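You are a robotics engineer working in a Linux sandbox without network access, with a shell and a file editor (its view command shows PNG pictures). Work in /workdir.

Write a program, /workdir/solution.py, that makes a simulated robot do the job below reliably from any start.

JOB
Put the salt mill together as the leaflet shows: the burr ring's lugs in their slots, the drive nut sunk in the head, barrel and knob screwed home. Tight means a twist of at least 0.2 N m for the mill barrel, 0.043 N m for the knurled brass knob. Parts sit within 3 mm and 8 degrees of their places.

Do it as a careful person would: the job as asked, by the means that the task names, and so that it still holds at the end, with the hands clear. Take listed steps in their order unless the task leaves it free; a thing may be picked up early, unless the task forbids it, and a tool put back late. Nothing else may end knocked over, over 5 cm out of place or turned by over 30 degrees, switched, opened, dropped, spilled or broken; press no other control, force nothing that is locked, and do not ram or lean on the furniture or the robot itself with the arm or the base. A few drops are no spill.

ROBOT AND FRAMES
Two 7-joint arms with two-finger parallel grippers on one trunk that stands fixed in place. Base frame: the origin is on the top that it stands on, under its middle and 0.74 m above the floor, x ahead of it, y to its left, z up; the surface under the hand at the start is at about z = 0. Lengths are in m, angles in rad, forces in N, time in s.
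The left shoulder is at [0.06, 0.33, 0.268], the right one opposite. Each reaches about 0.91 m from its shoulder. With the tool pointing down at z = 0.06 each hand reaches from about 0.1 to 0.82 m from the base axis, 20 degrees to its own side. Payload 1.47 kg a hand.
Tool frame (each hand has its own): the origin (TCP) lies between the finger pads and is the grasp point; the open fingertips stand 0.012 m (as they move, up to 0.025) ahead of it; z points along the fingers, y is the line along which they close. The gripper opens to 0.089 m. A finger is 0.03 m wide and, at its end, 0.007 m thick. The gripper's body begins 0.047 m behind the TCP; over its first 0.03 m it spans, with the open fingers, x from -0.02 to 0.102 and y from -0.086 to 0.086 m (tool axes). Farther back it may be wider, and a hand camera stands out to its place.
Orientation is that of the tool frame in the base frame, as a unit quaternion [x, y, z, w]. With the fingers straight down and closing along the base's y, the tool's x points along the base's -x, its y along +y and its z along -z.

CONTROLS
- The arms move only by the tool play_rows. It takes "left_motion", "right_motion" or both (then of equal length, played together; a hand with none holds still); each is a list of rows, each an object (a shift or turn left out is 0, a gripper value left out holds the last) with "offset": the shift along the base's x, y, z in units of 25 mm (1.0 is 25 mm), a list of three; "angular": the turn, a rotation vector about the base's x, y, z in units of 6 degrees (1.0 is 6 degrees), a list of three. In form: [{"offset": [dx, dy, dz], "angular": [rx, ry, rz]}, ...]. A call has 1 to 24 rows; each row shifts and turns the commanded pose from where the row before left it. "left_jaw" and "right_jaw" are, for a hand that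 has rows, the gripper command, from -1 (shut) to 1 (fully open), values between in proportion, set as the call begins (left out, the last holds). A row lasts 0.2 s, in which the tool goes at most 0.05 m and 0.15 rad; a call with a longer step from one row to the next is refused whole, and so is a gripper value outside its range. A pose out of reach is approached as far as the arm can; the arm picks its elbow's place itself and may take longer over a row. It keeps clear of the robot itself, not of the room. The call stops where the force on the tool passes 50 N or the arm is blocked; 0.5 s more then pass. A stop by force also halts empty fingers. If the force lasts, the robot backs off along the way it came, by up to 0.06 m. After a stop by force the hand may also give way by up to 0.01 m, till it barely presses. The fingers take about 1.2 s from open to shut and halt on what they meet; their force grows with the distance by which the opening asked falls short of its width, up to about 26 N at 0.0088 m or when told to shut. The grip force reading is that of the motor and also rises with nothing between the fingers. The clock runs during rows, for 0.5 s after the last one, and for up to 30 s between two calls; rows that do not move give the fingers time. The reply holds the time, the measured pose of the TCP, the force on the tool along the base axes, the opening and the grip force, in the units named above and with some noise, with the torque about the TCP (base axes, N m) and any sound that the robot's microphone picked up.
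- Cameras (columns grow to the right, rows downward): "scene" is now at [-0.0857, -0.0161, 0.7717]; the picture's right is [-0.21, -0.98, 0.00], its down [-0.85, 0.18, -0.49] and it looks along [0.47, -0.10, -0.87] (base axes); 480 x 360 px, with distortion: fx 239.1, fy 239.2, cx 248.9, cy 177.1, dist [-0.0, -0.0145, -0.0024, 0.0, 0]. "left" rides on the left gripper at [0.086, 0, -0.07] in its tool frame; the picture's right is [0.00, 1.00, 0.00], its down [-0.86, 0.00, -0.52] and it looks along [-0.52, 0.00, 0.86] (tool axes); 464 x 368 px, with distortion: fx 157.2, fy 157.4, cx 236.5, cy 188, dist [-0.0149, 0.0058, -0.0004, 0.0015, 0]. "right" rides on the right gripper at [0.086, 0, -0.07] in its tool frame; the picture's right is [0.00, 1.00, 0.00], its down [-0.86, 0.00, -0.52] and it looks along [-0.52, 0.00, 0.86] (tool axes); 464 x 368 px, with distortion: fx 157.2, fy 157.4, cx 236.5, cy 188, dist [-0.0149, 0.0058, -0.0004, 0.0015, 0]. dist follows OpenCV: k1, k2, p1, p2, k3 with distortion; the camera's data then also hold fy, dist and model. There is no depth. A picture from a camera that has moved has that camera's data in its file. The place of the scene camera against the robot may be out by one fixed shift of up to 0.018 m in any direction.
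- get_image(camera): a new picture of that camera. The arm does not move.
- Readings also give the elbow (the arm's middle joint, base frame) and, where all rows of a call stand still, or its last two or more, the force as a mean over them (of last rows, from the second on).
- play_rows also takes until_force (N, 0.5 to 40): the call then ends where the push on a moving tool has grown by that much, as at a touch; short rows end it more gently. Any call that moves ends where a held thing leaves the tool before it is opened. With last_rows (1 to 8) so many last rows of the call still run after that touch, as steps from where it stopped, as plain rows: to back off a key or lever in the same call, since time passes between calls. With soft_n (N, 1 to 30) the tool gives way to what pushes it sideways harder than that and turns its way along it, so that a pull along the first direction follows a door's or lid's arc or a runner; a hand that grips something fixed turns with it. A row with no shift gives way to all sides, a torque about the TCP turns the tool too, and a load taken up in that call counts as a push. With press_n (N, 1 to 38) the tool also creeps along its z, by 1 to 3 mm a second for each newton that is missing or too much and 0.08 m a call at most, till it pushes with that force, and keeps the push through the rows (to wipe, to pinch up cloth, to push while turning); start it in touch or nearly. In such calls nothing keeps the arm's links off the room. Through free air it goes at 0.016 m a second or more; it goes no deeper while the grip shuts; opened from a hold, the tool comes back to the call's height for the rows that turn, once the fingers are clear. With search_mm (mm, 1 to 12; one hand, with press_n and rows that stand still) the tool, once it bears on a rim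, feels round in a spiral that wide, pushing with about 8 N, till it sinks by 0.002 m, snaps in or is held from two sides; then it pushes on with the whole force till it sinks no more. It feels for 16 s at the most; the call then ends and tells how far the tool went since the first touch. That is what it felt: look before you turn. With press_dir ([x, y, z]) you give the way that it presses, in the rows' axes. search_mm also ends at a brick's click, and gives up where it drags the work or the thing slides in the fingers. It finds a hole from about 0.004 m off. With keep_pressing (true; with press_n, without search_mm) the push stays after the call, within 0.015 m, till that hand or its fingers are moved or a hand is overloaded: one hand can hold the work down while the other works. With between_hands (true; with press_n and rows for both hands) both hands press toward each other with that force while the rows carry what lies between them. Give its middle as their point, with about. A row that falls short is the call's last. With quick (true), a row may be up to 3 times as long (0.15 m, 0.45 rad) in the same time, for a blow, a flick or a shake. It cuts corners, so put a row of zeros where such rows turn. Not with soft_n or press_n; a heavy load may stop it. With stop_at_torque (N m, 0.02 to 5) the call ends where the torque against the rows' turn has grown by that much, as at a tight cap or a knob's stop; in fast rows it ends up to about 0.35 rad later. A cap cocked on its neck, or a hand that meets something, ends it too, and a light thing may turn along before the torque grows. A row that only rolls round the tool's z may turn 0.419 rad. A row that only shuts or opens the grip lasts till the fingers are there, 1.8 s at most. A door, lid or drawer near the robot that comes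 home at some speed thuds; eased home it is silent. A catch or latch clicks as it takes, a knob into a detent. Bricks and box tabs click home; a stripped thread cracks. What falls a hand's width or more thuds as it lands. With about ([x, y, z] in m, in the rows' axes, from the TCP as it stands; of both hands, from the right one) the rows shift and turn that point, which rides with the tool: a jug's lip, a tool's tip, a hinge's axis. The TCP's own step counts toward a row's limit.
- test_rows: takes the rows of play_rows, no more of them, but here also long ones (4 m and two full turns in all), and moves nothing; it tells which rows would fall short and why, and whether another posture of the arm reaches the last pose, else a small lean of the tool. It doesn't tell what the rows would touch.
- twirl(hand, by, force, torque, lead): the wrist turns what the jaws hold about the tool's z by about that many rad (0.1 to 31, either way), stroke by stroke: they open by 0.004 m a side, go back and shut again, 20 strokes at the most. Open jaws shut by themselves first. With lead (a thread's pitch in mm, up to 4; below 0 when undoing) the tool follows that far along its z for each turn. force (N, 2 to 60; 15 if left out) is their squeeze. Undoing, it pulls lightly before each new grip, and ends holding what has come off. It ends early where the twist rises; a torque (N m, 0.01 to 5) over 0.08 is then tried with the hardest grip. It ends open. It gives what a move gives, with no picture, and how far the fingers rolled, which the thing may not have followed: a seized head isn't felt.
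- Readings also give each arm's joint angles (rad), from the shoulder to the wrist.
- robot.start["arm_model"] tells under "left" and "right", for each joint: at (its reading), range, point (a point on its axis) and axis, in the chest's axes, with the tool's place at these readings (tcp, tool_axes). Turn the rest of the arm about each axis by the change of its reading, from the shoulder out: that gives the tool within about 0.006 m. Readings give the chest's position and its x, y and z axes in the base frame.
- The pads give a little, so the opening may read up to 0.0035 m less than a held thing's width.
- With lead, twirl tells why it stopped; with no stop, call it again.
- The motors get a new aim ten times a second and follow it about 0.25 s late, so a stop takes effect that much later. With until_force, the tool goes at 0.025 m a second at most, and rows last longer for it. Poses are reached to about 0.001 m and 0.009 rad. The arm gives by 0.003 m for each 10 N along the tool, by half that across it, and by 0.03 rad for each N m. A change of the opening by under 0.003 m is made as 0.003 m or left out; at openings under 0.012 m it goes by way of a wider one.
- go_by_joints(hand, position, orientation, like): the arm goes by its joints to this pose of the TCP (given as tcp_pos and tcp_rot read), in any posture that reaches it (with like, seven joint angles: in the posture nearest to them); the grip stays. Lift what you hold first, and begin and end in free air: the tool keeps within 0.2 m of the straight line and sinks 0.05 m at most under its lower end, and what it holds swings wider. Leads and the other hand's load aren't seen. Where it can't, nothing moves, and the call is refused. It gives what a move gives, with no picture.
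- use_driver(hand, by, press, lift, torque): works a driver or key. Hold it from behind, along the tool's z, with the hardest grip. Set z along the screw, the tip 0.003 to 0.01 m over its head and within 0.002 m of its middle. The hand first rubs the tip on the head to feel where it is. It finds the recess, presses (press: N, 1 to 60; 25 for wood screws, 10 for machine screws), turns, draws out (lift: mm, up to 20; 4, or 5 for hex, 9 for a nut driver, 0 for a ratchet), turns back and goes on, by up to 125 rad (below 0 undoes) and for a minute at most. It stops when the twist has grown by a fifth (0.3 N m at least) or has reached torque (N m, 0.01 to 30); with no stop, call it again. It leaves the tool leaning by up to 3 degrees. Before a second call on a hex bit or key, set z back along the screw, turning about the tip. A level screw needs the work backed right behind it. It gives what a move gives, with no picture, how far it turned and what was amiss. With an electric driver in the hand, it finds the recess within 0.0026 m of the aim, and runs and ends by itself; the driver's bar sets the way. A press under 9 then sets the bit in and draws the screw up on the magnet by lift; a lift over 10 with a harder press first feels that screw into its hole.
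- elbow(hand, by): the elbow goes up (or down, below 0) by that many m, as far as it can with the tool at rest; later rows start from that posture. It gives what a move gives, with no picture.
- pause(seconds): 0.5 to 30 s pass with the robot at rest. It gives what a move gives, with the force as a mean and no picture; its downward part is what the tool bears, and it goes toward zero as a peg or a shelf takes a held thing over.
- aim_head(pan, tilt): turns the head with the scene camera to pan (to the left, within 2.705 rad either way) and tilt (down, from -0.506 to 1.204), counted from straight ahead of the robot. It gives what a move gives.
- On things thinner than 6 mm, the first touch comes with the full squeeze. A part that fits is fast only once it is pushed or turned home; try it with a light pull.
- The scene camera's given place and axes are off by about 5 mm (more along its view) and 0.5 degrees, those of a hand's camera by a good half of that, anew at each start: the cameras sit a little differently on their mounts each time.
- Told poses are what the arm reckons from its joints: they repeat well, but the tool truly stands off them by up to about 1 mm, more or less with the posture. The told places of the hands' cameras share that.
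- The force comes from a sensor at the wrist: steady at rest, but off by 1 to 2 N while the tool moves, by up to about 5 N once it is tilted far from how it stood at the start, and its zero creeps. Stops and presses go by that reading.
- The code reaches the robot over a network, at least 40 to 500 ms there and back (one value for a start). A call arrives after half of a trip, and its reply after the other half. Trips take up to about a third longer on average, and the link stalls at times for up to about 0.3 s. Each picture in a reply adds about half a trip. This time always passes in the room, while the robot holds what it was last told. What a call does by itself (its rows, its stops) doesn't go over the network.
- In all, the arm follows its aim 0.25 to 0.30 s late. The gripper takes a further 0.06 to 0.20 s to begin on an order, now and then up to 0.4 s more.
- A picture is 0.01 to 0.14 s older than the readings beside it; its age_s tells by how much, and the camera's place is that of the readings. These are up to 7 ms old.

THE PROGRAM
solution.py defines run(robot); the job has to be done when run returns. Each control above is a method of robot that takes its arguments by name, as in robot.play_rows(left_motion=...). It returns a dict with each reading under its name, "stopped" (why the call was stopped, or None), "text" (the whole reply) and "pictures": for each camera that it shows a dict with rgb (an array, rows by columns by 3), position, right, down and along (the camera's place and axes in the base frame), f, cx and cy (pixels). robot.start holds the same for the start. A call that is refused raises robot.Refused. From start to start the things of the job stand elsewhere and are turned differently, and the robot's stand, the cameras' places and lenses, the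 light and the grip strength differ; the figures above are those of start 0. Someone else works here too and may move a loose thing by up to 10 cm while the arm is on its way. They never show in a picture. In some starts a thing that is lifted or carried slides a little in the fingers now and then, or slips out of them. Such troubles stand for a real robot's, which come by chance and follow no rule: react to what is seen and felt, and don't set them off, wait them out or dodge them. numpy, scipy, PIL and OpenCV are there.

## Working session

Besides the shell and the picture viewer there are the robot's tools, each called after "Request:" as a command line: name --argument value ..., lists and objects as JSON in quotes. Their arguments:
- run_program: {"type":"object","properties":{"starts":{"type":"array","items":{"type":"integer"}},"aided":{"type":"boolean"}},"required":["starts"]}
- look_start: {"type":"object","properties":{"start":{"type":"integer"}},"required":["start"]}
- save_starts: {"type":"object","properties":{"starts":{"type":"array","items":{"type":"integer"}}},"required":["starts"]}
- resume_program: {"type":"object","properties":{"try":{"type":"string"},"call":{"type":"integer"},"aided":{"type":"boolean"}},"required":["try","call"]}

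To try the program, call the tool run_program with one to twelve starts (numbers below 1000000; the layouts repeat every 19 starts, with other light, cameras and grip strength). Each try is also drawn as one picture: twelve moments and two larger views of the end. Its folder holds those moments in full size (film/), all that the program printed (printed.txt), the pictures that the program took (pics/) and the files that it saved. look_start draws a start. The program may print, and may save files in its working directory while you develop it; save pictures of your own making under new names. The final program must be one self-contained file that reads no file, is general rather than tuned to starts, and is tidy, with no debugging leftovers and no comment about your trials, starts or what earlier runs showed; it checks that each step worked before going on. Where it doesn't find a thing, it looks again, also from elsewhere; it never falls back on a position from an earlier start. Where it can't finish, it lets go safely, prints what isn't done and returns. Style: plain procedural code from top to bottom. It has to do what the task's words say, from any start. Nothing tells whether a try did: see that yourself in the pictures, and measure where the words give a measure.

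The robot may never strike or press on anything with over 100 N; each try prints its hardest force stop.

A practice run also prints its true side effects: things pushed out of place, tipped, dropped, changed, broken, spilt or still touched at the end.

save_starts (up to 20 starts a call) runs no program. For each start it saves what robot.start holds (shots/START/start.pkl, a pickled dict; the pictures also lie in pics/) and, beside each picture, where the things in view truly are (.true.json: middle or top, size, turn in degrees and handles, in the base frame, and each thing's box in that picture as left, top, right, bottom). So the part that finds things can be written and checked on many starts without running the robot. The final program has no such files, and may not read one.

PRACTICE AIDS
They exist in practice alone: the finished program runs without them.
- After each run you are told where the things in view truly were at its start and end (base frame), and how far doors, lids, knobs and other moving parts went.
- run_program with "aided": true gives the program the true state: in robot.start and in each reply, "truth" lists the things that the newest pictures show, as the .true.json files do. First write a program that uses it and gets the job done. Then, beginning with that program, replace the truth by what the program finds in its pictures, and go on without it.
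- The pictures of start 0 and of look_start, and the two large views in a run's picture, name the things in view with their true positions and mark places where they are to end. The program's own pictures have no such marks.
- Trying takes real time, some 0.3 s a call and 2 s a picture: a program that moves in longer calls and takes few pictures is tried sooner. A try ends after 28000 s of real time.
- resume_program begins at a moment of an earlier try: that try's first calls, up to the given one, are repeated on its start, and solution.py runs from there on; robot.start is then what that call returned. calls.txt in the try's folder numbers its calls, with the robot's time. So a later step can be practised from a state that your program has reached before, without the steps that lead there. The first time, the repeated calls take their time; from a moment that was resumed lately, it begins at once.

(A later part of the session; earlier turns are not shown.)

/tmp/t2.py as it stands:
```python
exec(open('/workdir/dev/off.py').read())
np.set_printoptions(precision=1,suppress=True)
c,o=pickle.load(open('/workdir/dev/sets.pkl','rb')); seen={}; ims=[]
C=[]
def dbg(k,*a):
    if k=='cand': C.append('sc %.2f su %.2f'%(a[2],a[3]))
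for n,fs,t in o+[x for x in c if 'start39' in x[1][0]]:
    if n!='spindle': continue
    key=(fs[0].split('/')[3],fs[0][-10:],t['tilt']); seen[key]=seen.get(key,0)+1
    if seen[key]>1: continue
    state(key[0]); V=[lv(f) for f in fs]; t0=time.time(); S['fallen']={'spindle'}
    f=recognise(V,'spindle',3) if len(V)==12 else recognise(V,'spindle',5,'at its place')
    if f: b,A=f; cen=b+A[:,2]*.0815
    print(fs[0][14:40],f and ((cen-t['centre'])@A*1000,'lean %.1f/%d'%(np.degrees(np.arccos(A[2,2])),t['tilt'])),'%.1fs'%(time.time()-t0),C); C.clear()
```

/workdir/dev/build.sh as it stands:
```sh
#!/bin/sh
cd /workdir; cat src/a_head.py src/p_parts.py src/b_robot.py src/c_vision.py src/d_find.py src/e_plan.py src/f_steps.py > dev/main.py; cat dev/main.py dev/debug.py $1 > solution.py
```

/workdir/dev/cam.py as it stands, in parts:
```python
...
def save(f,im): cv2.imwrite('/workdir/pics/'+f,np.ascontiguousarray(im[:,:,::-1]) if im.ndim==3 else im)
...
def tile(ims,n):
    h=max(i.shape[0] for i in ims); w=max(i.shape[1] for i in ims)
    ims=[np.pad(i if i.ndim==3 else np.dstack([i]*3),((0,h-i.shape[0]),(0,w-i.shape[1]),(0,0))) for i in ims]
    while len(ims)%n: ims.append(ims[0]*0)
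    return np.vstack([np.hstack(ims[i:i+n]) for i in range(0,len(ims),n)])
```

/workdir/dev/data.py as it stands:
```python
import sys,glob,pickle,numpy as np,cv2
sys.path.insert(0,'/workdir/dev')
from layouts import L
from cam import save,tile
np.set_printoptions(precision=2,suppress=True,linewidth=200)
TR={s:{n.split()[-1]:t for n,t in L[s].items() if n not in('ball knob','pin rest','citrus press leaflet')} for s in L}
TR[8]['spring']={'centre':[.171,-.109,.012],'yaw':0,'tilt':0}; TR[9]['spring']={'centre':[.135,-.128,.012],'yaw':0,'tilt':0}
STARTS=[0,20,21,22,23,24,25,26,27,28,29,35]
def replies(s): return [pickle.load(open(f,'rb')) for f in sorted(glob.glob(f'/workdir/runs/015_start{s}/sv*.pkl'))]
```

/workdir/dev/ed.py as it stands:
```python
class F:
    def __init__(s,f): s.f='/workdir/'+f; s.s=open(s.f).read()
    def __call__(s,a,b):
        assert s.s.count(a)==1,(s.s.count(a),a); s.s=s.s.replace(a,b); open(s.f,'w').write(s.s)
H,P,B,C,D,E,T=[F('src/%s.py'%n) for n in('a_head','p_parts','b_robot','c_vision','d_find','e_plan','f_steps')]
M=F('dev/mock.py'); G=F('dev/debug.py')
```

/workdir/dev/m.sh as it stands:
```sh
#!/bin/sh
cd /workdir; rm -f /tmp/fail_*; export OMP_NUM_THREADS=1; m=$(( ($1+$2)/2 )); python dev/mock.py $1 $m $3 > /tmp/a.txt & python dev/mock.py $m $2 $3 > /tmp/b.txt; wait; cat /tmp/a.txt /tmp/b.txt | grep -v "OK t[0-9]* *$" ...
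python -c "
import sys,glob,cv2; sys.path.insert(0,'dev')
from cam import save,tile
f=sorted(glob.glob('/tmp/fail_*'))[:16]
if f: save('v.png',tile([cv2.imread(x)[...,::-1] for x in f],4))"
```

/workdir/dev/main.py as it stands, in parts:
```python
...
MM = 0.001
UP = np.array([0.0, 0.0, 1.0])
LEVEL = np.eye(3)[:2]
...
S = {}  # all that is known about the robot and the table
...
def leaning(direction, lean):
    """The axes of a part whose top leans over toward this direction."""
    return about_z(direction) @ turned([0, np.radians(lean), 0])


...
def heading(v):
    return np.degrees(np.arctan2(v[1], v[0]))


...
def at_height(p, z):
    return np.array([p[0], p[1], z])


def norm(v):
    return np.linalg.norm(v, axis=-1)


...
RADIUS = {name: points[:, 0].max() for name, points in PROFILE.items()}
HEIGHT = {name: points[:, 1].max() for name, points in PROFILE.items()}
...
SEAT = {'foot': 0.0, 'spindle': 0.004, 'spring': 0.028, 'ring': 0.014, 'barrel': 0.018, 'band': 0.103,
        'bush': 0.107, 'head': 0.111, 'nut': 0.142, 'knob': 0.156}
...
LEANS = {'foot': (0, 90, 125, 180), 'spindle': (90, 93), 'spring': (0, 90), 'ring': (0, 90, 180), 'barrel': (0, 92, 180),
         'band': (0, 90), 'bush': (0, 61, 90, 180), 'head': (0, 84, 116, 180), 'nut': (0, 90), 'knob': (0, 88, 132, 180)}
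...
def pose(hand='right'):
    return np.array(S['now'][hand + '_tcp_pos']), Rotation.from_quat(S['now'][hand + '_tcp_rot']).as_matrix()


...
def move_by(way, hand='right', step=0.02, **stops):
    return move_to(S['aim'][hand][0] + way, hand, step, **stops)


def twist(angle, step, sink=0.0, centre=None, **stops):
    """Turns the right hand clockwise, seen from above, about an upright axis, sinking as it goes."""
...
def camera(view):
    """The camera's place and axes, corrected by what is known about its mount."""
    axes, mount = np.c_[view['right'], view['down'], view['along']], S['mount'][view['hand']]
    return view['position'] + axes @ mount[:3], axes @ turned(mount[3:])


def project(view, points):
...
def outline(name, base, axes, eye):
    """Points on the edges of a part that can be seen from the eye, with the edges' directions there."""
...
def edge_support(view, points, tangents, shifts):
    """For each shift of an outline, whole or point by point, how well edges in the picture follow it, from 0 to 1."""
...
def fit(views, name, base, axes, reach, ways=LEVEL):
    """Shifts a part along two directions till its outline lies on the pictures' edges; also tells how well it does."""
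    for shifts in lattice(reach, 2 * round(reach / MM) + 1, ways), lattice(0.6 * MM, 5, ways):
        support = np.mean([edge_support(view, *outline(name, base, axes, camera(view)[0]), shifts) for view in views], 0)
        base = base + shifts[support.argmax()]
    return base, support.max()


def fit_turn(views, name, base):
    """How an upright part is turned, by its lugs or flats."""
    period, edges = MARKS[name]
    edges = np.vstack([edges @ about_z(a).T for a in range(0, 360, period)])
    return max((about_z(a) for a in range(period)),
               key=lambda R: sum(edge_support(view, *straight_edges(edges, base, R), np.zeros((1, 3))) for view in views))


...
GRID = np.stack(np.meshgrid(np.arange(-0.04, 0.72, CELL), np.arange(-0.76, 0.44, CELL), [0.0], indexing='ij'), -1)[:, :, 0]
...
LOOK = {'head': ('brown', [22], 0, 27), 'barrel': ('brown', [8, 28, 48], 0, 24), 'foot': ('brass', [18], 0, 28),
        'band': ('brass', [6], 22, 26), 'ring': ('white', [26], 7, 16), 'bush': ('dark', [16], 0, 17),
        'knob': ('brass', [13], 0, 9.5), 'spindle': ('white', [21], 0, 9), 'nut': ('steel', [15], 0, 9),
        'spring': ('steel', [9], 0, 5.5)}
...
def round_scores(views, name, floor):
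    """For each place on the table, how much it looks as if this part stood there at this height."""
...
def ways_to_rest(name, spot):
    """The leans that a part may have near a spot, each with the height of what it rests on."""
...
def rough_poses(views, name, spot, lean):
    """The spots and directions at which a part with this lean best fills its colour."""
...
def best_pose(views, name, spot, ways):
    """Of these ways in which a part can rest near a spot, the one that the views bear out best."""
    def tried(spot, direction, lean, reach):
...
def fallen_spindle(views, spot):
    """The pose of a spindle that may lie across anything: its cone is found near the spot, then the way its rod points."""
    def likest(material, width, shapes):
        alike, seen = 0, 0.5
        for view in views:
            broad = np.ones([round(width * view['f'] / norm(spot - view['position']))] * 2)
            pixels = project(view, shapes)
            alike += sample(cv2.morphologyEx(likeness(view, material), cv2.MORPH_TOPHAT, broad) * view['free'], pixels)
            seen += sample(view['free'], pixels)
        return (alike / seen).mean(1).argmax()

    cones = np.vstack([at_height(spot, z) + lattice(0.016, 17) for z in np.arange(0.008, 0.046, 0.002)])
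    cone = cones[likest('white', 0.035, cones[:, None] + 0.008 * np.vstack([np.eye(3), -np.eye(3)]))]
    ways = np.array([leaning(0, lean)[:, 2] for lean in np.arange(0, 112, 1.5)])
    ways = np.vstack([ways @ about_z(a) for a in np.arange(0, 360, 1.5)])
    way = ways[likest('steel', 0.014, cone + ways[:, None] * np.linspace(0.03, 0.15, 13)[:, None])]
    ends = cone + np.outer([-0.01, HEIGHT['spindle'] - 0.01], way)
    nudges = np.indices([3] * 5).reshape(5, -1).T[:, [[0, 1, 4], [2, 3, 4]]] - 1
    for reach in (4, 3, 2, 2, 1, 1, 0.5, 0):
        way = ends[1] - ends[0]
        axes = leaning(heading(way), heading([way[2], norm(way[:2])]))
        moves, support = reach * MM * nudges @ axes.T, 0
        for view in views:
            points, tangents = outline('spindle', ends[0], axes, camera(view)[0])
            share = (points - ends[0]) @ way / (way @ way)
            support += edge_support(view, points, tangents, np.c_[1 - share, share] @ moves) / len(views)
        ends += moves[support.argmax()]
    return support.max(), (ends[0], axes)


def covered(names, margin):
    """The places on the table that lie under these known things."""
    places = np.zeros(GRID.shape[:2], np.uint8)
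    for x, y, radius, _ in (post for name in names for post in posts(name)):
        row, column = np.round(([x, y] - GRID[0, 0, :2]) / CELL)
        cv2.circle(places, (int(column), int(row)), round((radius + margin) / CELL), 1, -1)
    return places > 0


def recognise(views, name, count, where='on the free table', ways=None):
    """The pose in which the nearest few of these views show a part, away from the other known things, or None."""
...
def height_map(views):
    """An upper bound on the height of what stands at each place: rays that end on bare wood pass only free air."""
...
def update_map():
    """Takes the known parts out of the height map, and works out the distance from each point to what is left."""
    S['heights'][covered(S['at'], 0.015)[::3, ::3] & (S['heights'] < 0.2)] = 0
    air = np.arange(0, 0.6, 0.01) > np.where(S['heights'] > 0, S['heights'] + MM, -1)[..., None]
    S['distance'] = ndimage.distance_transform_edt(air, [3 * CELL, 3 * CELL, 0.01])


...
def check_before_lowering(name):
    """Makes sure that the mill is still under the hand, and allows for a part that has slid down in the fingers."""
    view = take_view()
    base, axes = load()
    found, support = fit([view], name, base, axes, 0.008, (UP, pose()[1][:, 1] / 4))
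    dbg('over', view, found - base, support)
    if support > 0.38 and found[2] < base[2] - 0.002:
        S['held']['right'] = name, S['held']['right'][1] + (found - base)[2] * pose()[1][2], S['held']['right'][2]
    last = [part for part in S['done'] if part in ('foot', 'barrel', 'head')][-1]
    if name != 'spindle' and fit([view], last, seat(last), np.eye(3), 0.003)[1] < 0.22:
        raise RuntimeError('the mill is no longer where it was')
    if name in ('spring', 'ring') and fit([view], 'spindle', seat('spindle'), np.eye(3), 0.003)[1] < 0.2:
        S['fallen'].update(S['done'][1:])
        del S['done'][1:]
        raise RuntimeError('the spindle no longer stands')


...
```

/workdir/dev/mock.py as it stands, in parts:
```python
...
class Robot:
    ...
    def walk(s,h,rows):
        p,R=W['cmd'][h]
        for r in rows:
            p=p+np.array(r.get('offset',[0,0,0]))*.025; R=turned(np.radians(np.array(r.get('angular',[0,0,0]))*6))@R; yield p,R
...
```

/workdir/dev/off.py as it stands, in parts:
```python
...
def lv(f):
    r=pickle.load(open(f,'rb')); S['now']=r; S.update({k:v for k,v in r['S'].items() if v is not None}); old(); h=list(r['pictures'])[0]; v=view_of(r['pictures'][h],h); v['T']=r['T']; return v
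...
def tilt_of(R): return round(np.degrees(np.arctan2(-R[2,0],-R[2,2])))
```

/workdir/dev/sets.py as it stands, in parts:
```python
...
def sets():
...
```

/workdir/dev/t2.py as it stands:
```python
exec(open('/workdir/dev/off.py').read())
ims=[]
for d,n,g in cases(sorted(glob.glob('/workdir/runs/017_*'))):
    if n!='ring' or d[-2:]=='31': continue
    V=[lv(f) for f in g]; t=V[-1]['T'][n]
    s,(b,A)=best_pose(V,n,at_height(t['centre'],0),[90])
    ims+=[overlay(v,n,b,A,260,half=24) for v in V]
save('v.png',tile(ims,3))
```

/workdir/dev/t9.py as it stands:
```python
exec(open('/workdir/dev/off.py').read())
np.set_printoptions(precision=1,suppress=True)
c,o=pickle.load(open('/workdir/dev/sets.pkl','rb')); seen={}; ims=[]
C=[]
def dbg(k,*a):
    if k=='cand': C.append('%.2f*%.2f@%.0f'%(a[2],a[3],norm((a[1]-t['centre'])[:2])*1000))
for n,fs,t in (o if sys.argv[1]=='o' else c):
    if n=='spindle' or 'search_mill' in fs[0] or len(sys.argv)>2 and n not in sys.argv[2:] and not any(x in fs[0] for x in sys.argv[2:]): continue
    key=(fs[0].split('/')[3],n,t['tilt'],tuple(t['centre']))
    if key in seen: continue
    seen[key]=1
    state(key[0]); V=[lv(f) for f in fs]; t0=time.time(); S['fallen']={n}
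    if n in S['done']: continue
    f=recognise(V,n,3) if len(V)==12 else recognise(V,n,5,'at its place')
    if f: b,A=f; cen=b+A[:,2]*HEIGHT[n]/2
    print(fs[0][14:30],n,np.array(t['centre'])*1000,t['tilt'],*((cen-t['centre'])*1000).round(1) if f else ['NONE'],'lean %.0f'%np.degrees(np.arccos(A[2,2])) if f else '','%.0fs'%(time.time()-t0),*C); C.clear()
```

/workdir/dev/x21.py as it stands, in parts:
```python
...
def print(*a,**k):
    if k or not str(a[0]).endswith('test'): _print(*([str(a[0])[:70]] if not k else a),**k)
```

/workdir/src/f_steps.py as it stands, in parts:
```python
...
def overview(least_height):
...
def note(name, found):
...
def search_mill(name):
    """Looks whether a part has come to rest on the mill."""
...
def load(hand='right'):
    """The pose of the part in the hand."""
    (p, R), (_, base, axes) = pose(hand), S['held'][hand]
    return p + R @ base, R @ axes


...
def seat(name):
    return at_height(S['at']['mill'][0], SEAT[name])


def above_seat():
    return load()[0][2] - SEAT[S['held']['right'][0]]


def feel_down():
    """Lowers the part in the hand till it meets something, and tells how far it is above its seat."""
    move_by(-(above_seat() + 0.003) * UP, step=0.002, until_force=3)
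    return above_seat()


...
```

View /workdir/pics/v.png

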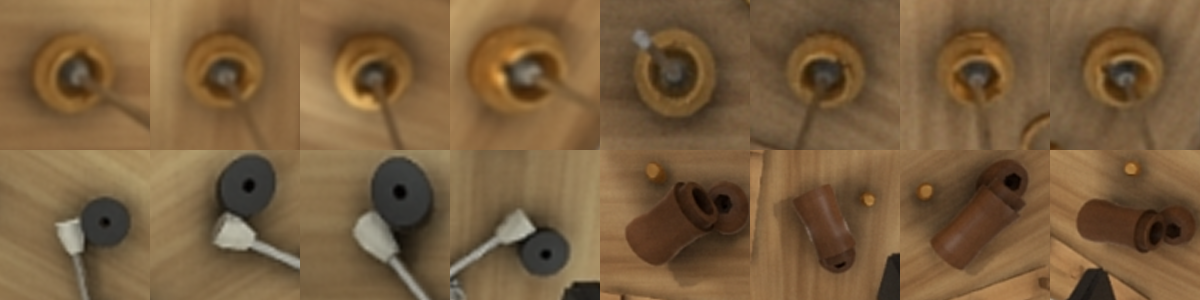

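```bash
cd /workdir; python - <<'EOF'
exec(open('/workdir/dev/ed.py').read())
T("            or 'spindle' in S['done'] and search_mill(name)","            or S['done'] and search_mill(name)")
T('''    S['fallen'].add(name)
    views = overview(0.38 if where == 'anywhere' else 0.35)
    for other in [part for part in LOOK if part in S['at']]:
        note(other, recognise(views, other, 3) or S['at'][other])
    found = note(name, recognise(views, name, 3, where))
    update_map()
    return found
''','''    views = overview(0.38 if where == 'anywhere' else 0.35)
    gone = [part for part in LOOK if part in S['at'] and not note(part, recognise(views, part, 3, 'at its place'))]
    S['fallen'].update([name] + gone)
    found = note(name, recognise(views, name, 3, where))
    for part in gone:
        note(part, recognise(views, part, 3))
    update_map()
    return found
''')
T('''        if above_seat() < 0.004:
            break
        move_by(-0.0015 * UP)
        twist(angle, 2, centre=load()[0])
        feel_down()
    if above_seat() > 0.004:
        raise RuntimeError("the ring's lugs do not find their slots")''','''        if above_seat() < 0.008:  # on the collar they would hold it twice as high
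            return
        move_by(-0.0015 * UP)
        twist(angle, 2, centre=load()[0])
        feel_down()
    raise RuntimeError("the ring's lugs do not find their slots")''')
T("(8, -16, 24, -32, 44, -56)","(8, -16, 24, -32, 44, -56, 28)")
D('''        elif lean and name not in S['fallen']:
            support *= 0.85
        return support, direction, lean, tuple(spot + found - base)

    results = sorted(tried(*rough, lean, max(RADIUS[name] / 4, 0.003))
                     for lean, z in ways for rough in rough_poses(views, name, at_height(spot, z), lean))
    for step in np.array([1, 0.5, 0.25]) * min(0.3 / HEIGHT[name], 8):
        results += [tried(np.array(spot), direction + change, lean, 0.002)
                    for _, direction, lean, spot in results[-4:] if lean % 180 for change in (-step, step)]
        results.sort()
''','''        elif lean and name not in S['fallen'] or lean not in LEANS[name]:
            support *= 0.85
        return support, direction, lean, tuple(spot + found - base)

    results = sorted(tried(*rough, lean, max(RADIUS[name] / 4, 0.003))
                     for lean, z in ways for rough in rough_poses(views, name, at_height(spot, z), lean))
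    for step in np.array([1, 0.5, 0.25]) * min(0.3 / HEIGHT[name], 8):
        for _, direction, lean, spot in results[-4:]:
            changes = [(-step, 0), (step, 0)] * (lean % 180 != 0) + [(0, -step), (0, step)] * (lean not in LEANS[name])
            results += [tried(np.array(spot), direction + a, lean + b, 0.002) for a, b in changes]
        results.sort()
''')
D('''                support, placed = best_pose(near[:count], name, spot, ways or ways_to_rest(name, spot))
''','''                support, placed = best_pose(near[:count], name, spot, ways or ways_to_rest(name, spot))
            if support < PLAIN.get(name, 0) and score > 0.25 and name in S['fallen'] - set(S['done']):
                aslant = best_pose(near[:count], name, spot, [(lean, 0) for lean in range(15, 170, 10)])
                support, placed = aslant if aslant[0] > support else (support, placed)
''')
D("0.09 if name == 'spring' else 0.14","0.09 if name == 'spring' or name in S['fallen'] and where == 'on the free table' else 0.14")
D('''def table_colour(views):''','''# A fallen part whose outline has less support than this may be propped up on something.
PLAIN = {'foot': 0.38, 'ring': 0.48, 'barrel': 0.34, 'band': 0.42, 'bush': 0.42, 'head': 0.27, 'nut': 0.42, 'knob': 0.36}


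def table_colour(views):''')
D("0, 5.5)}\n\n\n# A fallen","0, 5.5)}\n\n# A fallen")
EOF
(OMP_NUM_THREADS=1 python dev/t9.py o 021_ 020_start42 020_start38 > /tmp/o.txt & OMP_NUM_THREADS=1 python dev/t9.py c 021_ 020_start42 > /tmp/c.txt; wait); cat /tmp/o.txt | cut -c10-; echo; cat /tmp/c.txt | cut -c10-; cat > /tmp/t7.py <<'EOF'
exec(open('/workdir/dev/off.py').read())
c,o=pickle.load(open('/workdir/dev/sets.pkl','rb'))
for n,fs,t in c:
    if 'search_mill' in fs[0] and n!='spindle':
        V=[lv(f) for f in fs]
        for name in {n,'spindle','spring'} if n in('ring','spring') else [n]:
            spot=seat(name)+.01*UP
            for reach, ways in ((0.011, (UP, 0 * UP)), (0.003, LEVEL), (0.003, (UP, 0 * UP))): spot, support = fit(V, name, spot, np.eye(3), reach, ways)
            print(fs[0][14:30],name,((spot-seat(name))*1000).round(1),'%.2f'%support,V[-1]['T'][name]['foot_top_z'][0]-SEAT[name])
EOF
python /tmp/t7.py; grep -v "^  cand" runs/021_start65/log.txt | grep -B4 "TROUBLE.*grip on" | cut -c1-170; grep -h " l take/take/lower_round" -B1 -A1 runs/021_*/log.txt | cut -c1-140 | head -12
```

```text
38/0427 spring [348. -34.   6.] 90 -1.0 -2.0 0.0 lean 90 1s 0.44*0.19@4
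42/0076 foot [411. -33.  15.] 180 -0.3 0.6 0.0 lean 180 2s 0.68*0.59@1
42/0177 foot [386.  57.  15.] 0 -1.4 -0.1 0.0 lean 0 1s 0.59*0.46@4
42/0462 ring [ 485. -163.   19.] 160 2.3 -2.3 -5.0 lean 0 1s 0.35*0.50@1
57/0273 ring [351. -86.  14.] 180 -0.3 -0.4 0.0 lean 180 1s 0.61*0.69@1
57/0439 ring [376. -39.  14.] 180 -0.3 -0.3 0.0 lean 180 1s 0.59*0.69@1
57/1007 bush [ 303. -169.  116.] 0 44.4 494.2 -98.1 lean 90 1s 0.19*0.27@508
57/1154 head [311.  47.  19.] 0 -0.6 -0.0 -0.5 lean 0 1s 0.69*0.46@1
59/0424 ring [302.  28.  14.] 0 -0.6 -0.3 0.0 lean 0 1s 0.77*0.61@3
59/0598 barrel [219. 187.  28.] 92 -0.5 -0.1 0.5 lean 92 2s 0.59*0.46@27 0.49*0.46@27
60/0417 ring [370. 176.  14.] 0 2.3 1.3 0.0 lean 0 1s 0.66*0.69@3

42/0117 foot [411. -33.  15.] 180 -0.3 0.3 0.0 lean 180 2s 1.04*0.60@1
42/0218 foot [386.  57.  15.] 0 0.0 -0.0 0.0 lean 0 2s 1.06*0.50@1
42/0278 foot [ 351. -100.   15.] 0 -0.7 0.0 0.0 lean 0 1s 1.07*0.49@1
018_start21/0320 spindle [-0.3 -0.3  1.1] 0.32 0.0
018_start21/0320 spring [-0.3 -1.   0.1] 0.16 -0.028
020_start38/0474 spindle [0.  1.  0.6] 0.40 0.0
020_start38/0474 spring [ 0.3  0.6 -2.6] 0.20 -0.03
020_start43/0382 spindle [-1.   0.   0.8] 0.37 0.0
020_start43/0382 spring [-2.3 -2.7  8.4] 0.26 0.0
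020_start43/0382 ring [-0.3  0.   9. ] 0.55 0.007999999999999998
020_start46/1129 barrel [ 0.   0.7 -4.3] 0.15 -0.771
021_start57/1057 bush [-1.   0.3  0. ] 0.47 0.0
021_start63/0558 spindle [-0.6  0.7  2.7] 0.36 0.0
021_start63/0558 spring [-0.4  0.7  2.3] 0.30 0.0
021_start63/0558 ring [-0.3  0.3  2.1] 0.53 0.0
021_start63/0981 band [ 0.3 -0.3  1. ] 0.50 0.0
021_start64/0537 spindle [0.  0.  1.7] 0.34 0.0
021_start64/0537 spring [0.6 0.6 2. ] 0.29 0.0
021_start64/0537 ring [0.  0.  3.7] 0.51 0.0
021_start66/0917 barrel [ 0.3  0.7 -5.2] 0.15 -0.027999999999999997
  1195 t1487 r take/approach/travel [216.1 -95.9  72.3] y-150 t0 F 0.7 0.0 -0.2 Mz 0.02 w34.9 q3 0.1 q7 0.4  
PRE nut [217. -96.   7.] lean 0 yaw 0 true (217,-96 y59 t0 z0) oblique [-0.26 -0.15  0.  ] 0.58 0.58
  1199 t1492 r take/take/lower_round [216.5 -95.9  32.6] y-150 t-0 F 0.8 0.1 0.0 Mz 0.02 w34.9 q3 0.1 q7 0.4  
  1200 t1493 r take/shut_on/set_jaws [216.5 -95.9  32.6] y-150 t-0 F 0.8 0.1 0.0 Mz 0.02 w0.0 q3 0.1 q7 0.4  
TROUBLE ['head'] the grip on the nut failed
PRE foot [500.66 177.26  15.  ] lean 0 yaw 0 true (500,178 y-23 t0 z0) oblique [ 0.31  3.4  -0.01] 0.40 0.40
  67 t107 l take/take/lower_round [500.8 177.1  26. ] y180 t-0 F 0.3 0.1 0.1 Mz 0.01 w73.9 q3 0.0 q7 0.3  
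  68 t109 l take/shut_on/set_jaws [500.8 177.2  26.2] y-180 t-0 F 0.5 0.4 0.0 Mz 0.02 w57.1 q3 0.0 q7 0.3  
--
PRE foot [384.3  -47.04  15.  ] lean 0 yaw 0 true (383,-47 y-163 t0 z0) oblique [ 1.63  1.63 -0.  ] 0.50 0.50
  67 t129 l take/take/lower_round [384.7 -47.2  25.4] y135 t0 F 0.0 0.0 0.1 Mz 0.0 w74.0 q3 0.0 q7 0.1  
  68 t131 l take/shut_on/set_jaws [383.8 -47.3  25.6] y135 t-0 F -0.8 -1.6 -0.1 Mz -0.02 w56.4 q3 0.0 q7 0.1  
--
PRE foot [361.7 187.7  15. ] lean 0 yaw 0 true (362,189 y-166 t0 z0) oblique [-0.71 -3.86  0.01] 0.43 0.43
  67 t126 l take/take/lower_round [361.7 187.6  26.1] y150 t0 F -0.1 -0.3 0.6 Mz 0.01 w74.0 q3 0.0 q7 -0.1  
  68 t128 l take/shut_on/set_jaws [361.6 187.9  26. ] y150 t0 F -0.3 -1.0 0.2 Mz -0.03 w58.0 q3 0.0 q7 -0.1  
--Traceback (most recent call last):
  File "/workdir/dev/t9.py", line 14, in <module>
    f=recognise(V,n,3) if len(V)==12 else recognise(V,n,5,'at its place')
                                          ~~~~~~~~~^^^^^^^^^^^^^^^^^^^^^^
  File "d_find", line 201, in recognise
  File "d_find", line 127, in best_pose
TypeError: can't multiply sequence by non-int of type 'numpy.bool'
Traceback (most recent call last):
  File "/workdir/dev/t9.py", line 14, in <module>
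    f=recognise(V,n,3) if len(V)==12 else recognise(V,n,5,'at its place')
      ~~~~~~~~~^^^^^^^
  File "d_find", line 201, in recognise
  File "d_find", line 127, in best_pose
TypeError: can't multiply sequence by non-int of type 'numpy.bool'
```

```bash
cd /workdir; python - <<'EOF'
exec(open('/workdir/dev/ed.py').read())
D('''            changes = [(-step, 0), (step, 0)] * (lean % 180 != 0) + [(0, -step), (0, step)] * (lean not in LEANS[name])
            results += [tried(np.array(spot), direction + a, lean + b, 0.002) for a, b in changes]
''','''            results += [tried(spot, direction + change, lean, 0.002) for change in (-step, step) if lean % 180]
            results += [tried(spot, direction, lean + change, 0.002) for change in (-step, step) if lean not in LEANS[name]]
''')
D('''    elif where == 'on the free table':
        scores *= np.kron(ndimage.maximum_filter(S['heights'], 3) == 0, np.ones((3, 3)))[:len(GRID)]
    else:
        scores -= np.maximum(round_scores(S['first views'], name, 0), 0)
''','''    elif name in S['fallen']:  # what looked like it from the start is something else
        scores -= np.maximum(round_scores(S['first views'], name, 0), 0) * ~S['first places']
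    if where == 'on the free table':
        scores *= np.kron(ndimage.maximum_filter(S['heights'], 3) == 0, np.ones((3, 3)))[:len(GRID)]
''')
D("0.09 if name == 'spring' or name in S['fallen'] and where == 'on the free table' else 0.14","0.09 if name == 'spring' or name in S['fallen'] and where != 'at its place' else 0.14")
T("    views = S['first views'] = overview(0)\n","    views = overview(0)\n")
T("    S['heights'] = height_map(views)\n","    S['heights'], S['first views'], S['first places'] = height_map(views), views, covered(S['at'], 0.01)\n")
O=F('dev/off.py')
O("H=S['heights'].copy();","H=S['heights'].copy(); S['first places']=covered(S['at'],.01);")
EOF
(OMP_NUM_THREADS=1 python dev/t9.py o 021_  > /tmp/o.txt & OMP_NUM_THREADS=1 python dev/t9.py c 021_ 020_start42/05 020_start42/08 > /tmp/c.txt; wait); cat /tmp/o.txt | cut -c10-; echo; cat /tmp/c.txt | cut -c10-
```

```text
57/0273 ring [351. -86.  14.] 180 -0.3 -0.4 0.0 lean 180 1s 0.61*0.69@1
57/0439 ring [376. -39.  14.] 180 -0.3 -0.3 0.0 lean 180 1s 0.59*0.69@1
57/1007 bush [ 303. -169.  116.] 0 NONE  1s
57/1154 head [311.  47.  19.] 0 -0.6 -0.0 -0.5 lean 0 1s 0.69*0.46@1
59/0424 ring [302.  28.  14.] 0 -0.6 -0.3 0.0 lean 0 1s 0.77*0.61@3
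59/0598 barrel [219. 187.  28.] 92 -0.5 -0.1 0.5 lean 92 4s 0.59*0.46@27 0.49*0.46@27
60/0417 ring [370. 176.  14.] 0 2.3 1.3 0.0 lean 0 1s 0.66*0.69@3
60/1068 knob [ 215. -287.   10.] 88 1.3 -2.3 0.9 lean 132 6s 0.73*0.35@3
63/0190 foot [212.  95.  15.] 0 -1.0 -2.0 0.0 lean 0 2s 0.65*0.48@1
63/0508 ring [180. -48.  28.] 0 NONE  1s
63/0931 band [184. -48. 107.] 0 NONE  1s
63/1083 bush [162.   8.   9.] 0 -0.8 -0.9 0.0 lean 0 2s 0.36*0.45@0
63/1375 nut [ 264. -172.    7.] 0 -0.7 -1.7 0.0 lean 0 1s 0.85*0.51@3
64/0304 spring [ 171. -518.   12.] 0 0.7 0.0 0.0 lean 0 2s 0.40*0.38@2
64/0487 ring [ 440. -131.   28.] 0 NONE  1s
64/0794 barrel [ 176. -436.   49.] 0 0.3 -0.7 -0.5 lean 0 2s 0.60*0.56@0
64/0983 barrel [ 299. -202.   49.] 0 -0.3 0.7 -0.5 lean 0 3s 0.56*0.53@2
64/1228 band [190. -92.   4.] 0 -0.6 0.0 0.0 lean 0 2s 0.61*0.51@2
64/1526 nut [ 420. -234.    7.] 0 0.3 0.7 0.0 lean 0 1s 0.81*0.54@0
65/0082 foot [134. -48.  15.] 0 -0.2 0.0 0.0 lean 0 1s 0.76*0.48@2
65/0520 ring [221. -34.  14.] 0 -1.0 -0.6 0.0 lean 0 1s 0.71*0.62@3
65/0982 nut [158. 123.  10.] 90 -1.6 0.0 -0.0 lean 90 4s 0.55*0.42@2
65/1101 nut [217. -96.   7.] 0 -0.7 -0.3 0.0 lean 0 1s 0.77*0.52@1
65/1266 nut [ 259. -124.    7.] 0 -1.0 -0.3 0.0 lean 0 1s 0.82*0.54@1
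65/1464 knob [322. 121.  10.] 0 -0.7 0.0 0.0 lean 0 1s 0.66*0.39@1
66/0184 spring [ 133. -131.   12.] 0 -0.7 -0.3 0.0 lean 0 1s 0.67*0.42@1
66/0367 ring [277.   8.  14.] 180 -1.0 -0.3 0.0 lean 180 1s 0.62*0.66@3
66/0867 barrel [ 313. -184.   44.] 69 -0.5 -1.0 -1.3 lean 71 12s 0.49*0.27@29 0.27*0.28@14
68/0382 ring [ 356. -209.   14.] 0 -1.0 -0.6 0.0 lean 0 1s 0.82*0.61@1
68/0510 ring [ 302. -120.   17.] 90 -0.4 -0.8 -0.7 lean 90 1s 0.69*0.54@2
68/0831 barrel [248. -64.  49.] 0 0.0 -0.0 -0.5 lean 0 2s 0.53*0.43@2

42/0503 ring [ 485. -163.   19.] 160 0.0 -0.3 0.3 lean 157 3s 0.65*0.51@1
42/0808 ring [271. 150.  14.] 180 -0.3 -1.0 0.0 lean 180 1s 0.77*0.66@2
42/0872 ring [257. 142.  20.] 90 -0.6 -1.0 -3.7 lean 90 4s 0.94*0.47@2
57/0316 ring [376. -39.  14.] 180 -25.7 -47.7 0.0 lean 180 4s 0.52*0.30@54
57/0560 ring [445. -19.  17.] 90 0.0 -0.3 -0.7 lean 90 1s 1.05*0.58@1
57/0688 ring [420. -50.  14.] 0 0.3 -0.3 0.0 lean 0 1s 1.15*0.64@0
57/1197 head [311.  47.  19.] 0 -0.3 -0.3 -0.5 lean 0 1s 1.05*0.43@1
59/0261 spring [421. 120.   6.] 90 -0.3 0.1 0.0 lean 90 2s 0.84*0.30@1
59/0467 ring [302.  28.  14.] 0 -0.3 -0.3 0.0 lean 0 1s 1.13*0.63@0
59/0641 barrel [219. 187.  28.] 92 -0.6 -0.1 0.5 lean 92 2s 0.87*0.46@31
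59/0711 barrel [220. -59.  49.] 0 -0.1 -0.7 -0.5 lean 0 2s 0.63*0.48@4
60/0460 ring [370. 176.  14.] 0 1.7 0.7 0.0 lean 0 1s 0.98*0.64@2
60/0726 band [ 339. -170.    4.] 0 1.7 0.3 0.0 lean 0 2s 1.11*0.63@1
60/1108 knob [ 215. -287.   10.] 88 1.0 -0.7 0.8 lean 88 2s 1.06*0.42@1
60/1198 knob [ 328. -188.   10.] 0 1.3 0.3 0.0 lean 0 2s 1.14*0.49@2
63/0070 foot [213.  95.  15.] 0 -0.3 -1.0 0.5 lean 1 10s 0.50*0.39@25
63/0233 foot [212.  95.  15.] 0 -0.7 -1.3 0.0 lean 0 2s 1.03*0.46@1
63/0305 foot [181. -49.  15.] 0 -0.8 -0.4 0.0 lean 0 1s 1.01*0.49@1
63/0680 ring [201. 101.  14.] 0 -1.0 -1.0 0.0 lean 0 1s 0.87*0.62@3
63/1126 bush [162.   8.   9.] 0 0.0 -1.2 0.0 lean 0 2s 0.51*0.46@0
63/1205 bush [ 361. -130.    9.] 0 -0.7 0.0 0.0 lean 0 2s 1.19*0.45@1
63/1415 nut [ 264. -172.    7.] 0 -1.0 -1.3 0.0 lean 0 1s 1.10*0.51@2
64/0347 spring [ 171. -518.   12.] 0 0.6 -0.6 0.0 lean 0 1s 0.87*0.61@2
64/0656 ring [ 300. -200.   14.] 0 0.3 -0.3 0.0 lean 0 1s 1.12*0.64@0
64/0837 barrel [ 176. -436.   49.] 0 0.3 -0.3 -0.5 lean 0 1s 0.72*0.52@2
64/0909 barrel [ 299. -200.   49.] 0 0.3 -0.0 -0.5 lean 0 2s 0.67*0.48@2
64/1026 barrel [ 299. -202.   49.] 0 -0.3 0.6 -0.5 lean 0 1s 0.67*0.48@2
64/1271 band [190. -92.   4.] 0 0.0 0.7 0.0 lean 0 2s 1.06*0.61@0
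64/1569 nut [ 420. -234.    7.] 0 0.0 0.3 0.0 lean 0 0s 1.14*0.55@0
65/0125 foot [134. -48.  15.] 0 0.0 -0.1 0.0 lean 0 1s 1.04*0.45@0
65/0204 foot [390. -40.  15.] 0 0.0 0.3 0.0 lean 0 1s 1.08*0.43@0
65/0563 ring [221. -34.  14.] 0 0.0 -0.3 0.0 lean 0 1s 0.92*0.59@1
65/1025 nut [158. 123.  10.] 90 -0.4 0.0 0.0 lean 90 1s 0.77*0.58@2
65/1144 nut [217. -96.   7.] 0 0.0 0.0 0.0 lean 0 0s 1.01*0.52@1
65/1217 nut [ 259. -124.    7.] 0 NONE  5s 0.26*0.05@73 0.24*0.05@41 0.23*0.06@59 0.23*0.05@60
65/1507 knob [322. 121.  10.] 0 -0.3 0.3 0.0 lean 0 1s 1.11*0.47@1
66/0227 spring [ 133. -131.   12.] 0 0.0 0.3 0.0 lean 0 1s 0.92*0.66@1
66/0410 ring [277.   8.  14.] 180 -0.3 -0.3 0.0 lean 180 1s 0.93*0.67@1
66/0488 ring [407. -39.  17.] 90 0.3 0.4 -0.7 lean 90 1s 1.02*0.55@1
66/0616 ring [421. -20.  14.] 0 0.0 -0.3 0.0 lean 0 1s 1.09*0.61@1
66/0738 ring [421. -18.  14.] 0 -0.7 -0.3 0.0 lean 0 1s 1.07*0.61@1
68/0333 ring [ 356. -209.   14.] 0 NONE  5s 0.25*0.04@71 0.25*0.04@59 0.25*0.04@96 0.24*0.05@71
68/0553 ring [ 302. -120.   17.] 90 -0.7 -1.0 -0.7 lean 90 1s 1.00*0.51@2
68/0628 ring [ 323. -241.   17.] 90 -1.3 -0.7 -0.7 lean 90 1s 1.00*0.54@1
68/0706 ring [ 321. -239.   14.] 0 -1.0 -0.4 0.0 lean 0 1s 1.09*0.58@1
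68/0874 barrel [248. -64.  49.] 0 -0.3 -0.6 -0.5 lean 0 1s 0.67*0.39@4
```

```bash
cd /workdir; grep -h -B1 "^OVER spindle" runs/01[89]_*/log.txt runs/02*/log.txt | grep -v "^--" | paste - - | sed -E 's/.* y-?[0-9]+ (t-?[0-9]+) F.*mill (True|False) .* ([0-9.]+)$/\1:\2:\3/' | tr '\n' ' '; echo; for n in spindle spring ring barrel band bush head nut knob; do echo -n "$n seated min: "; grep -h "^SEATED $n" runs/019_*/log.txt runs/021*/log.txt | sed -E 's/.*\] ([0-9.]+) .*/\1/' | sort -n | head -3 | tr '\n' ' '; echo -n " mill min: "; grep -h "^OVER $n" runs/019_*/log.txt runs/021*/log.txt | awk '{print $NF}' | sort -n | head -3 | tr '\n' ' '; echo; done; cat > /tmp/t8.py <<'EOF'
exec(open('/workdir/dev/off.py').read())
ims=[]; seen=set()
for f in sorted(glob.glob('/workdir/runs/0[12][0189]_*/*_1_check_before_lowering.pkl')):
    v=lv(f); t=round(tilt_of(pose()[1])/8)
    if t in seen: continue
    seen.add(t); im=v['rgb'].copy()
    for u in project(v,outline('foot',seat('foot'),np.eye(3),camera(v)[0])[0]).round().astype(int)[::6]:
        if 0<=u[0]<464 and 0<=u[1]<368: im[u[1],u[0]]=(0,255,255)
    cv2.putText(im,str(tilt_of(pose()[1])),(10,40),0,1.2,(255,0,0),2); ims.append(cv2.resize(im,None,fx=.6,fy=.6,interpolation=cv2.INTER_AREA))
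save('v.png',tile(ims,4))
EOF
python /tmp/t8.py
```

```text
t-75:False:0.13 t-75:False:0.18 t-75:False:0.27 t-75:False:0.03 t72:False:0.54 t-75:False:0.19 t52:True:0.43 t52:True:0.42 t52:True:0.44 t52:True:0.46 t52:True:0.39 t52:True:0.44 t52:True:0.47 t52:True:0.43 t52:True:0.43 t52:True:0.41 t52:True:0.48 t52:True:0.45 t52:True:0.44 t75:False:0.47 t52:True:0.49 t52:True:0.49 t49:True:0.48 t52:True:0.40 t52:True:0.58 t66:True:0.41 t77:False:0.42 t52:True:0.49 t55:True:0.54 t65:False:0.38 t52:True:0.46 t55:True:0.37 
spindle seated min: 0.38 0.42 0.43  mill min: 0.37 0.38 0.39 
spring seated min: 0.29 0.30 0.32  mill min: 0.41 0.42 0.42 
ring seated min: 0.33 0.34 0.34  mill min: 0.38 0.41 0.43 
barrel seated min: 0.37 0.37 0.43  mill min: 0.43 0.44 0.46 
band seated min: 0.41 0.45 0.47  mill min: 0.39 0.41 0.43 
bush seated min: 0.37 0.38 0.39  mill min: 0.38 0.40 0.40 
head seated min: 0.37 0.39 0.43  mill min: 0.32 0.33 0.33 
nut seated min: 0.43 0.43 0.44  mill min: 0.33 0.34 0.37 
knob seated min: 0.37 0.40 0.41  mill min: 0.34 0.37 0.38 
```

View /workdir/pics/v.png

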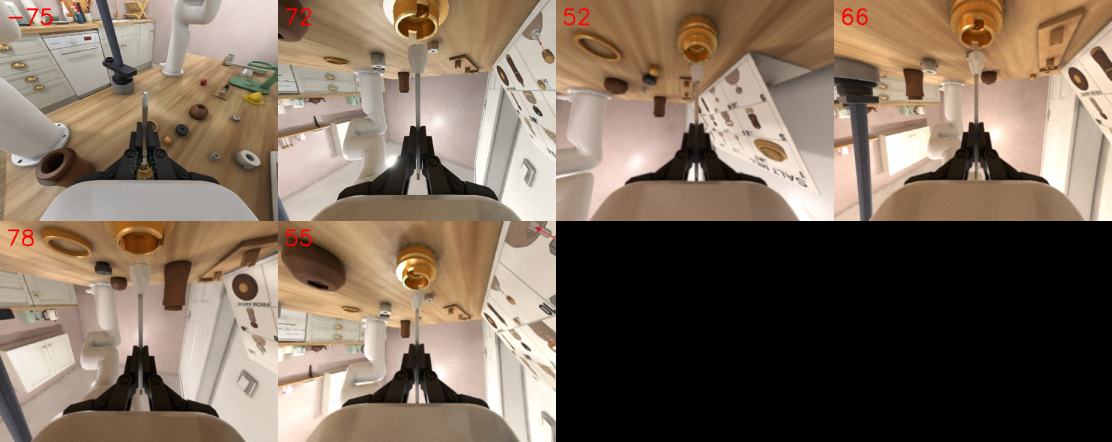

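```bash
cd /workdir; python - <<'EOF'
exec(open('/workdir/dev/ed.py').read())
T('''    if name != 'spindle' and fit([view], last,''','''    hidden = pose()[1][2, 0] > 0.5  # the hand is between the camera and the mill
    if not hidden and fit([view], last,''')
s=D.s; a=s.index("    ends = cone + np.outer"); b=s.index("def covered(")
D(s[a:b],'''    return max((fit_freely(views, 'spindle', cone - 0.01 * rod, rod) for rod in (way, UP)), key=lambda fitted: fitted[0])


''')
C('''def fit_turn(views, name, base):''','''def fit_freely(views, name, base, way):
    """Nudges both ends of a long part till its outline lies on the pictures' edges. Gives the support and the pose."""
    ends = np.array([base, base + HEIGHT[name] * way])
    nudges = np.indices([3] * 5).reshape(5, -1).T[:, [[0, 1, 4], [2, 3, 4]]] - 1
    for reach in (4, 3, 2, 2, 1, 1, 0.5, 0):
        way = ends[1] - ends[0]
        axes = leaning(heading(way), heading([way[2], norm(way[:2])]))
        moves, support = reach * MM * nudges @ axes.T, 0
        for view in views:
            points, tangents = outline(name, ends[0], axes, camera(view)[0])
            share = (points - ends[0]) @ way / (way @ way)
            support += edge_support(view, points, tangents, np.c_[1 - share, share] @ moves) / len(views)
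        ends += moves[support.argmax()]
    return support.max(), (ends[0], axes)


def fit_turn(views, name, base):''')
EOF
python /tmp/t2.py | grep "^021\|start47" | cut -c1-170
cat > dev/final.sh <<'EOF'
#!/bin/sh
cd /workdir; sh dev/build.sh; grep -v "^ *dbg(" dev/main.py > solution.py; python - <<'PY'
import ast,re,builtins
s=open('/workdir/solution.py').read(); t=ast.parse(s)
names=[n.id for n in ast.walk(t) if isinstance(n,ast.Name) and isinstance(n.ctx,ast.Load)]
top=[n.name for n in t.body if isinstance(n,ast.FunctionDef)]+[x.id for n in t.body if isinstance(n,ast.Assign) for g in n.targets for x in ast.walk(g) if isinstance(x,ast.Name)]
print('unused top',[n for n in top if n not in names])
for f in t.body:
    if isinstance(f,ast.FunctionDef):
        st={n.id for n in ast.walk(f) if isinstance(n,ast.Name) and isinstance(n.ctx,ast.Store)}|{a.arg for a in ast.walk(f) if isinstance(a,ast.arg)}|{n.name for n in ast.walk(f) if isinstance(n,(ast.FunctionDef,ast.ExceptHandler)) and n is not f and n.name}
        ld={n.id for n in ast.walk(f) if isinstance(n,ast.Name) and isinstance(n.ctx,ast.Load)}
        if st-ld-{'_'}: print('unused in',f.name,st-ld-{'_'})
        if st&set(top): print('shadows in',f.name,st&set(top))
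        u=ld-st-set(top)-set(dir(builtins))-{'np','cv2','ndimage','optimize','Rotation'}
        if u: print('undefined in',f.name,u)
print(len(s.split('\n')),'lines, longest',max(map(len,s.split('\n'))))
PY
EOF
sh dev/final.sh; awk 'length>122' solution.py | wc -l; sh dev/m.sh 200 208 0.12 150
```

```text
020_start47/0128_1_overvie (array([-0.7, -0.1,  2.3]), 'lean 43.8/44') 1.9s ['sc 0.18 su 0.48']
021_start58/0140_1_overvie None 1.3s []
021_start59/0106_1_overvie (array([-2.2, -0.9, -0.3]), 'lean 104.1/104') 1.8s ['sc 0.68 su 0.58']
021_start60/0196_1_overvie (array([-1.2,  0.8, -1.7]), 'lean 95.8/96') 1.8s ['sc 0.60 su 0.64']
021_start61/0149_1_overvie None 1.3s []
021_start62/0141_1_overvie (array([-3. , -1.8, -1. ]), 'lean 91.4/93') 1.8s ['sc 0.54 su 0.57']
021_start64/0135_1_overvie (array([-2.4, -1.1,  0. ]), 'lean 92.7/93') 1.8s ['sc 0.51 su 0.62']
021_start65/0306_1_overvie (array([-1.1,  1. , -0.2]), 'lean 103.2/103') 1.9s ['sc 0.51 su 0.58']
021_start67/0146_1_overvie None 1.4s []
021_start68/0106_1_overvie (array([-1.8,  0.6,  0.1]), 'lean 92.7/93') 1.9s ['sc 0.42 su 0.51']
unused top []
shadows in outline {'run'}
unused in calibrate {'support'}
shadows in height_map {'filled'}
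unused in check_seated {'found'}
1430 lines, longest 135
15
200 L10 OK t2214 trouble the part has slipped out 
201 L11 OK t1760 trouble the part has slipped out 
203 L13 OK t1884 trouble the part has slipped out 
205 L15 OK t1736 trouble the part has slipped out 
206 L16 OK t1915 trouble the part has slipped out 
207 L17 OK t1341 trouble the part has slipped out 
8
```

```bash
cd /workdir; awk 'length>120 {print FILENAME": "$0}' src/*.py
```

```text
src/c_vision.py:         support = np.mean([edge_support(view, *outline(name, base, axes, camera(view)[0]), shifts) for view in views], 0)
src/c_vision.py:                key=lambda R: sum(edge_support(view, *straight_edges(edges, base, R), np.zeros((1, 3))) for view in views))
src/c_vision.py:             if in_view(view, middle, max(RADIUS[name], HEIGHT[name] / 2)) and norm((middle - view['position'])[:2]) < 0.25:
src/d_find.py: GRID = np.stack(np.meshgrid(np.arange(-0.04, 0.72, CELL), np.arange(-0.76, 0.44, CELL), [0.0], indexing='ij'), -1)[:, :, 0]
src/d_find.py: PLAIN = {'foot': 0.38, 'ring': 0.48, 'barrel': 0.34, 'band': 0.42, 'bush': 0.42, 'head': 0.27, 'nut': 0.42, 'knob': 0.36}
src/d_find.py:             results += [tried(spot, direction, lean + change, 0.002) for change in (-step, step) if lean not in LEANS[name]]
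src/d_find.py:     """The pose of a spindle that may lie across anything: its cone is found near the spot, then the way its rod points."""
src/d_find.py:     return max((fit_freely(views, 'spindle', cone - 0.01 * rod, rod) for rod in (way, UP)), key=lambda fitted: fitted[0])
src/e_plan.py:     balls = np.array(half + [(x, -y, z, r) for x, y, z, r in half] + [(52, 0, -90, 18), (0, 0, -140, 43), (0, 0, -190, 47)]) * MM
src/e_plan.py:     reply = call('go_by_joints', hand=hand, position=list(p), orientation=list(Rotation.from_matrix(R).as_quat()), like=list(q))
src/e_plan.py:             usable.append((merit + 2 * np.log(min(gap / 0.025, 1)) - 0.15 * q[6] ** 2 - 0.1 * q[4] ** 2 - 4 * cramped, p, R, q))
src/e_plan.py:     """Brings the hand over the best pose that the robot can truly reach and leave. Gives the TCP's place in it, or None."""
src/e_plan.py:     return handy + np.minimum(low, 0.09) + np.minimum(low, 0.05) + 0.5 * np.minimum(high, 0.14) - 0.15 * norm(spots - MIDDLE)
src/f_steps.py:         options += [(eye - tool(yaw + a) @ CAMERA, tool(yaw + a), -choosy * abs(a) / 60 - 25 * distance) for a in range(-180, 180, 30)]
src/f_steps.py:                     options.append((p + back * max(floor + MM - corner[2], 0) / back[2], R, -0.6 * tilts.index(tilt) - askew))
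src/f_steps.py:     return name in S['fallen'] and not on_mill(name) and room(np.insert(posts(name)[:, :3], 2, MM, 1), [name]).min() < -0.002
src/f_steps.py:     here, nearby = (fit([view], name, base, axes, reach)[1] for reach in (0.008 if hand == 'left' or anyhow else 0.002, 0.01))
src/f_steps.py:     """Moves a part to a free spot with whichever hand gets at it, if possible so as to right it. False if neither does."""
src/f_steps.py:     S['arm'] = {hand: {key: np.array(value, float) for key, value in robot.start['arm_model'][hand].items()} for hand in HANDS}
src/p_parts.py: LEANS = {'foot': (0, 90, 125, 180), 'spindle': (90, 93), 'spring': (0, 90), 'ring': (0, 90, 180), 'barrel': (0, 92, 180),
src/p_parts.py:          'band': (0, 90), 'bush': (0, 61, 90, 180), 'head': (0, 84, 116, 180), 'nut': (0, 90), 'knob': (0, 88, 132, 180)}
```

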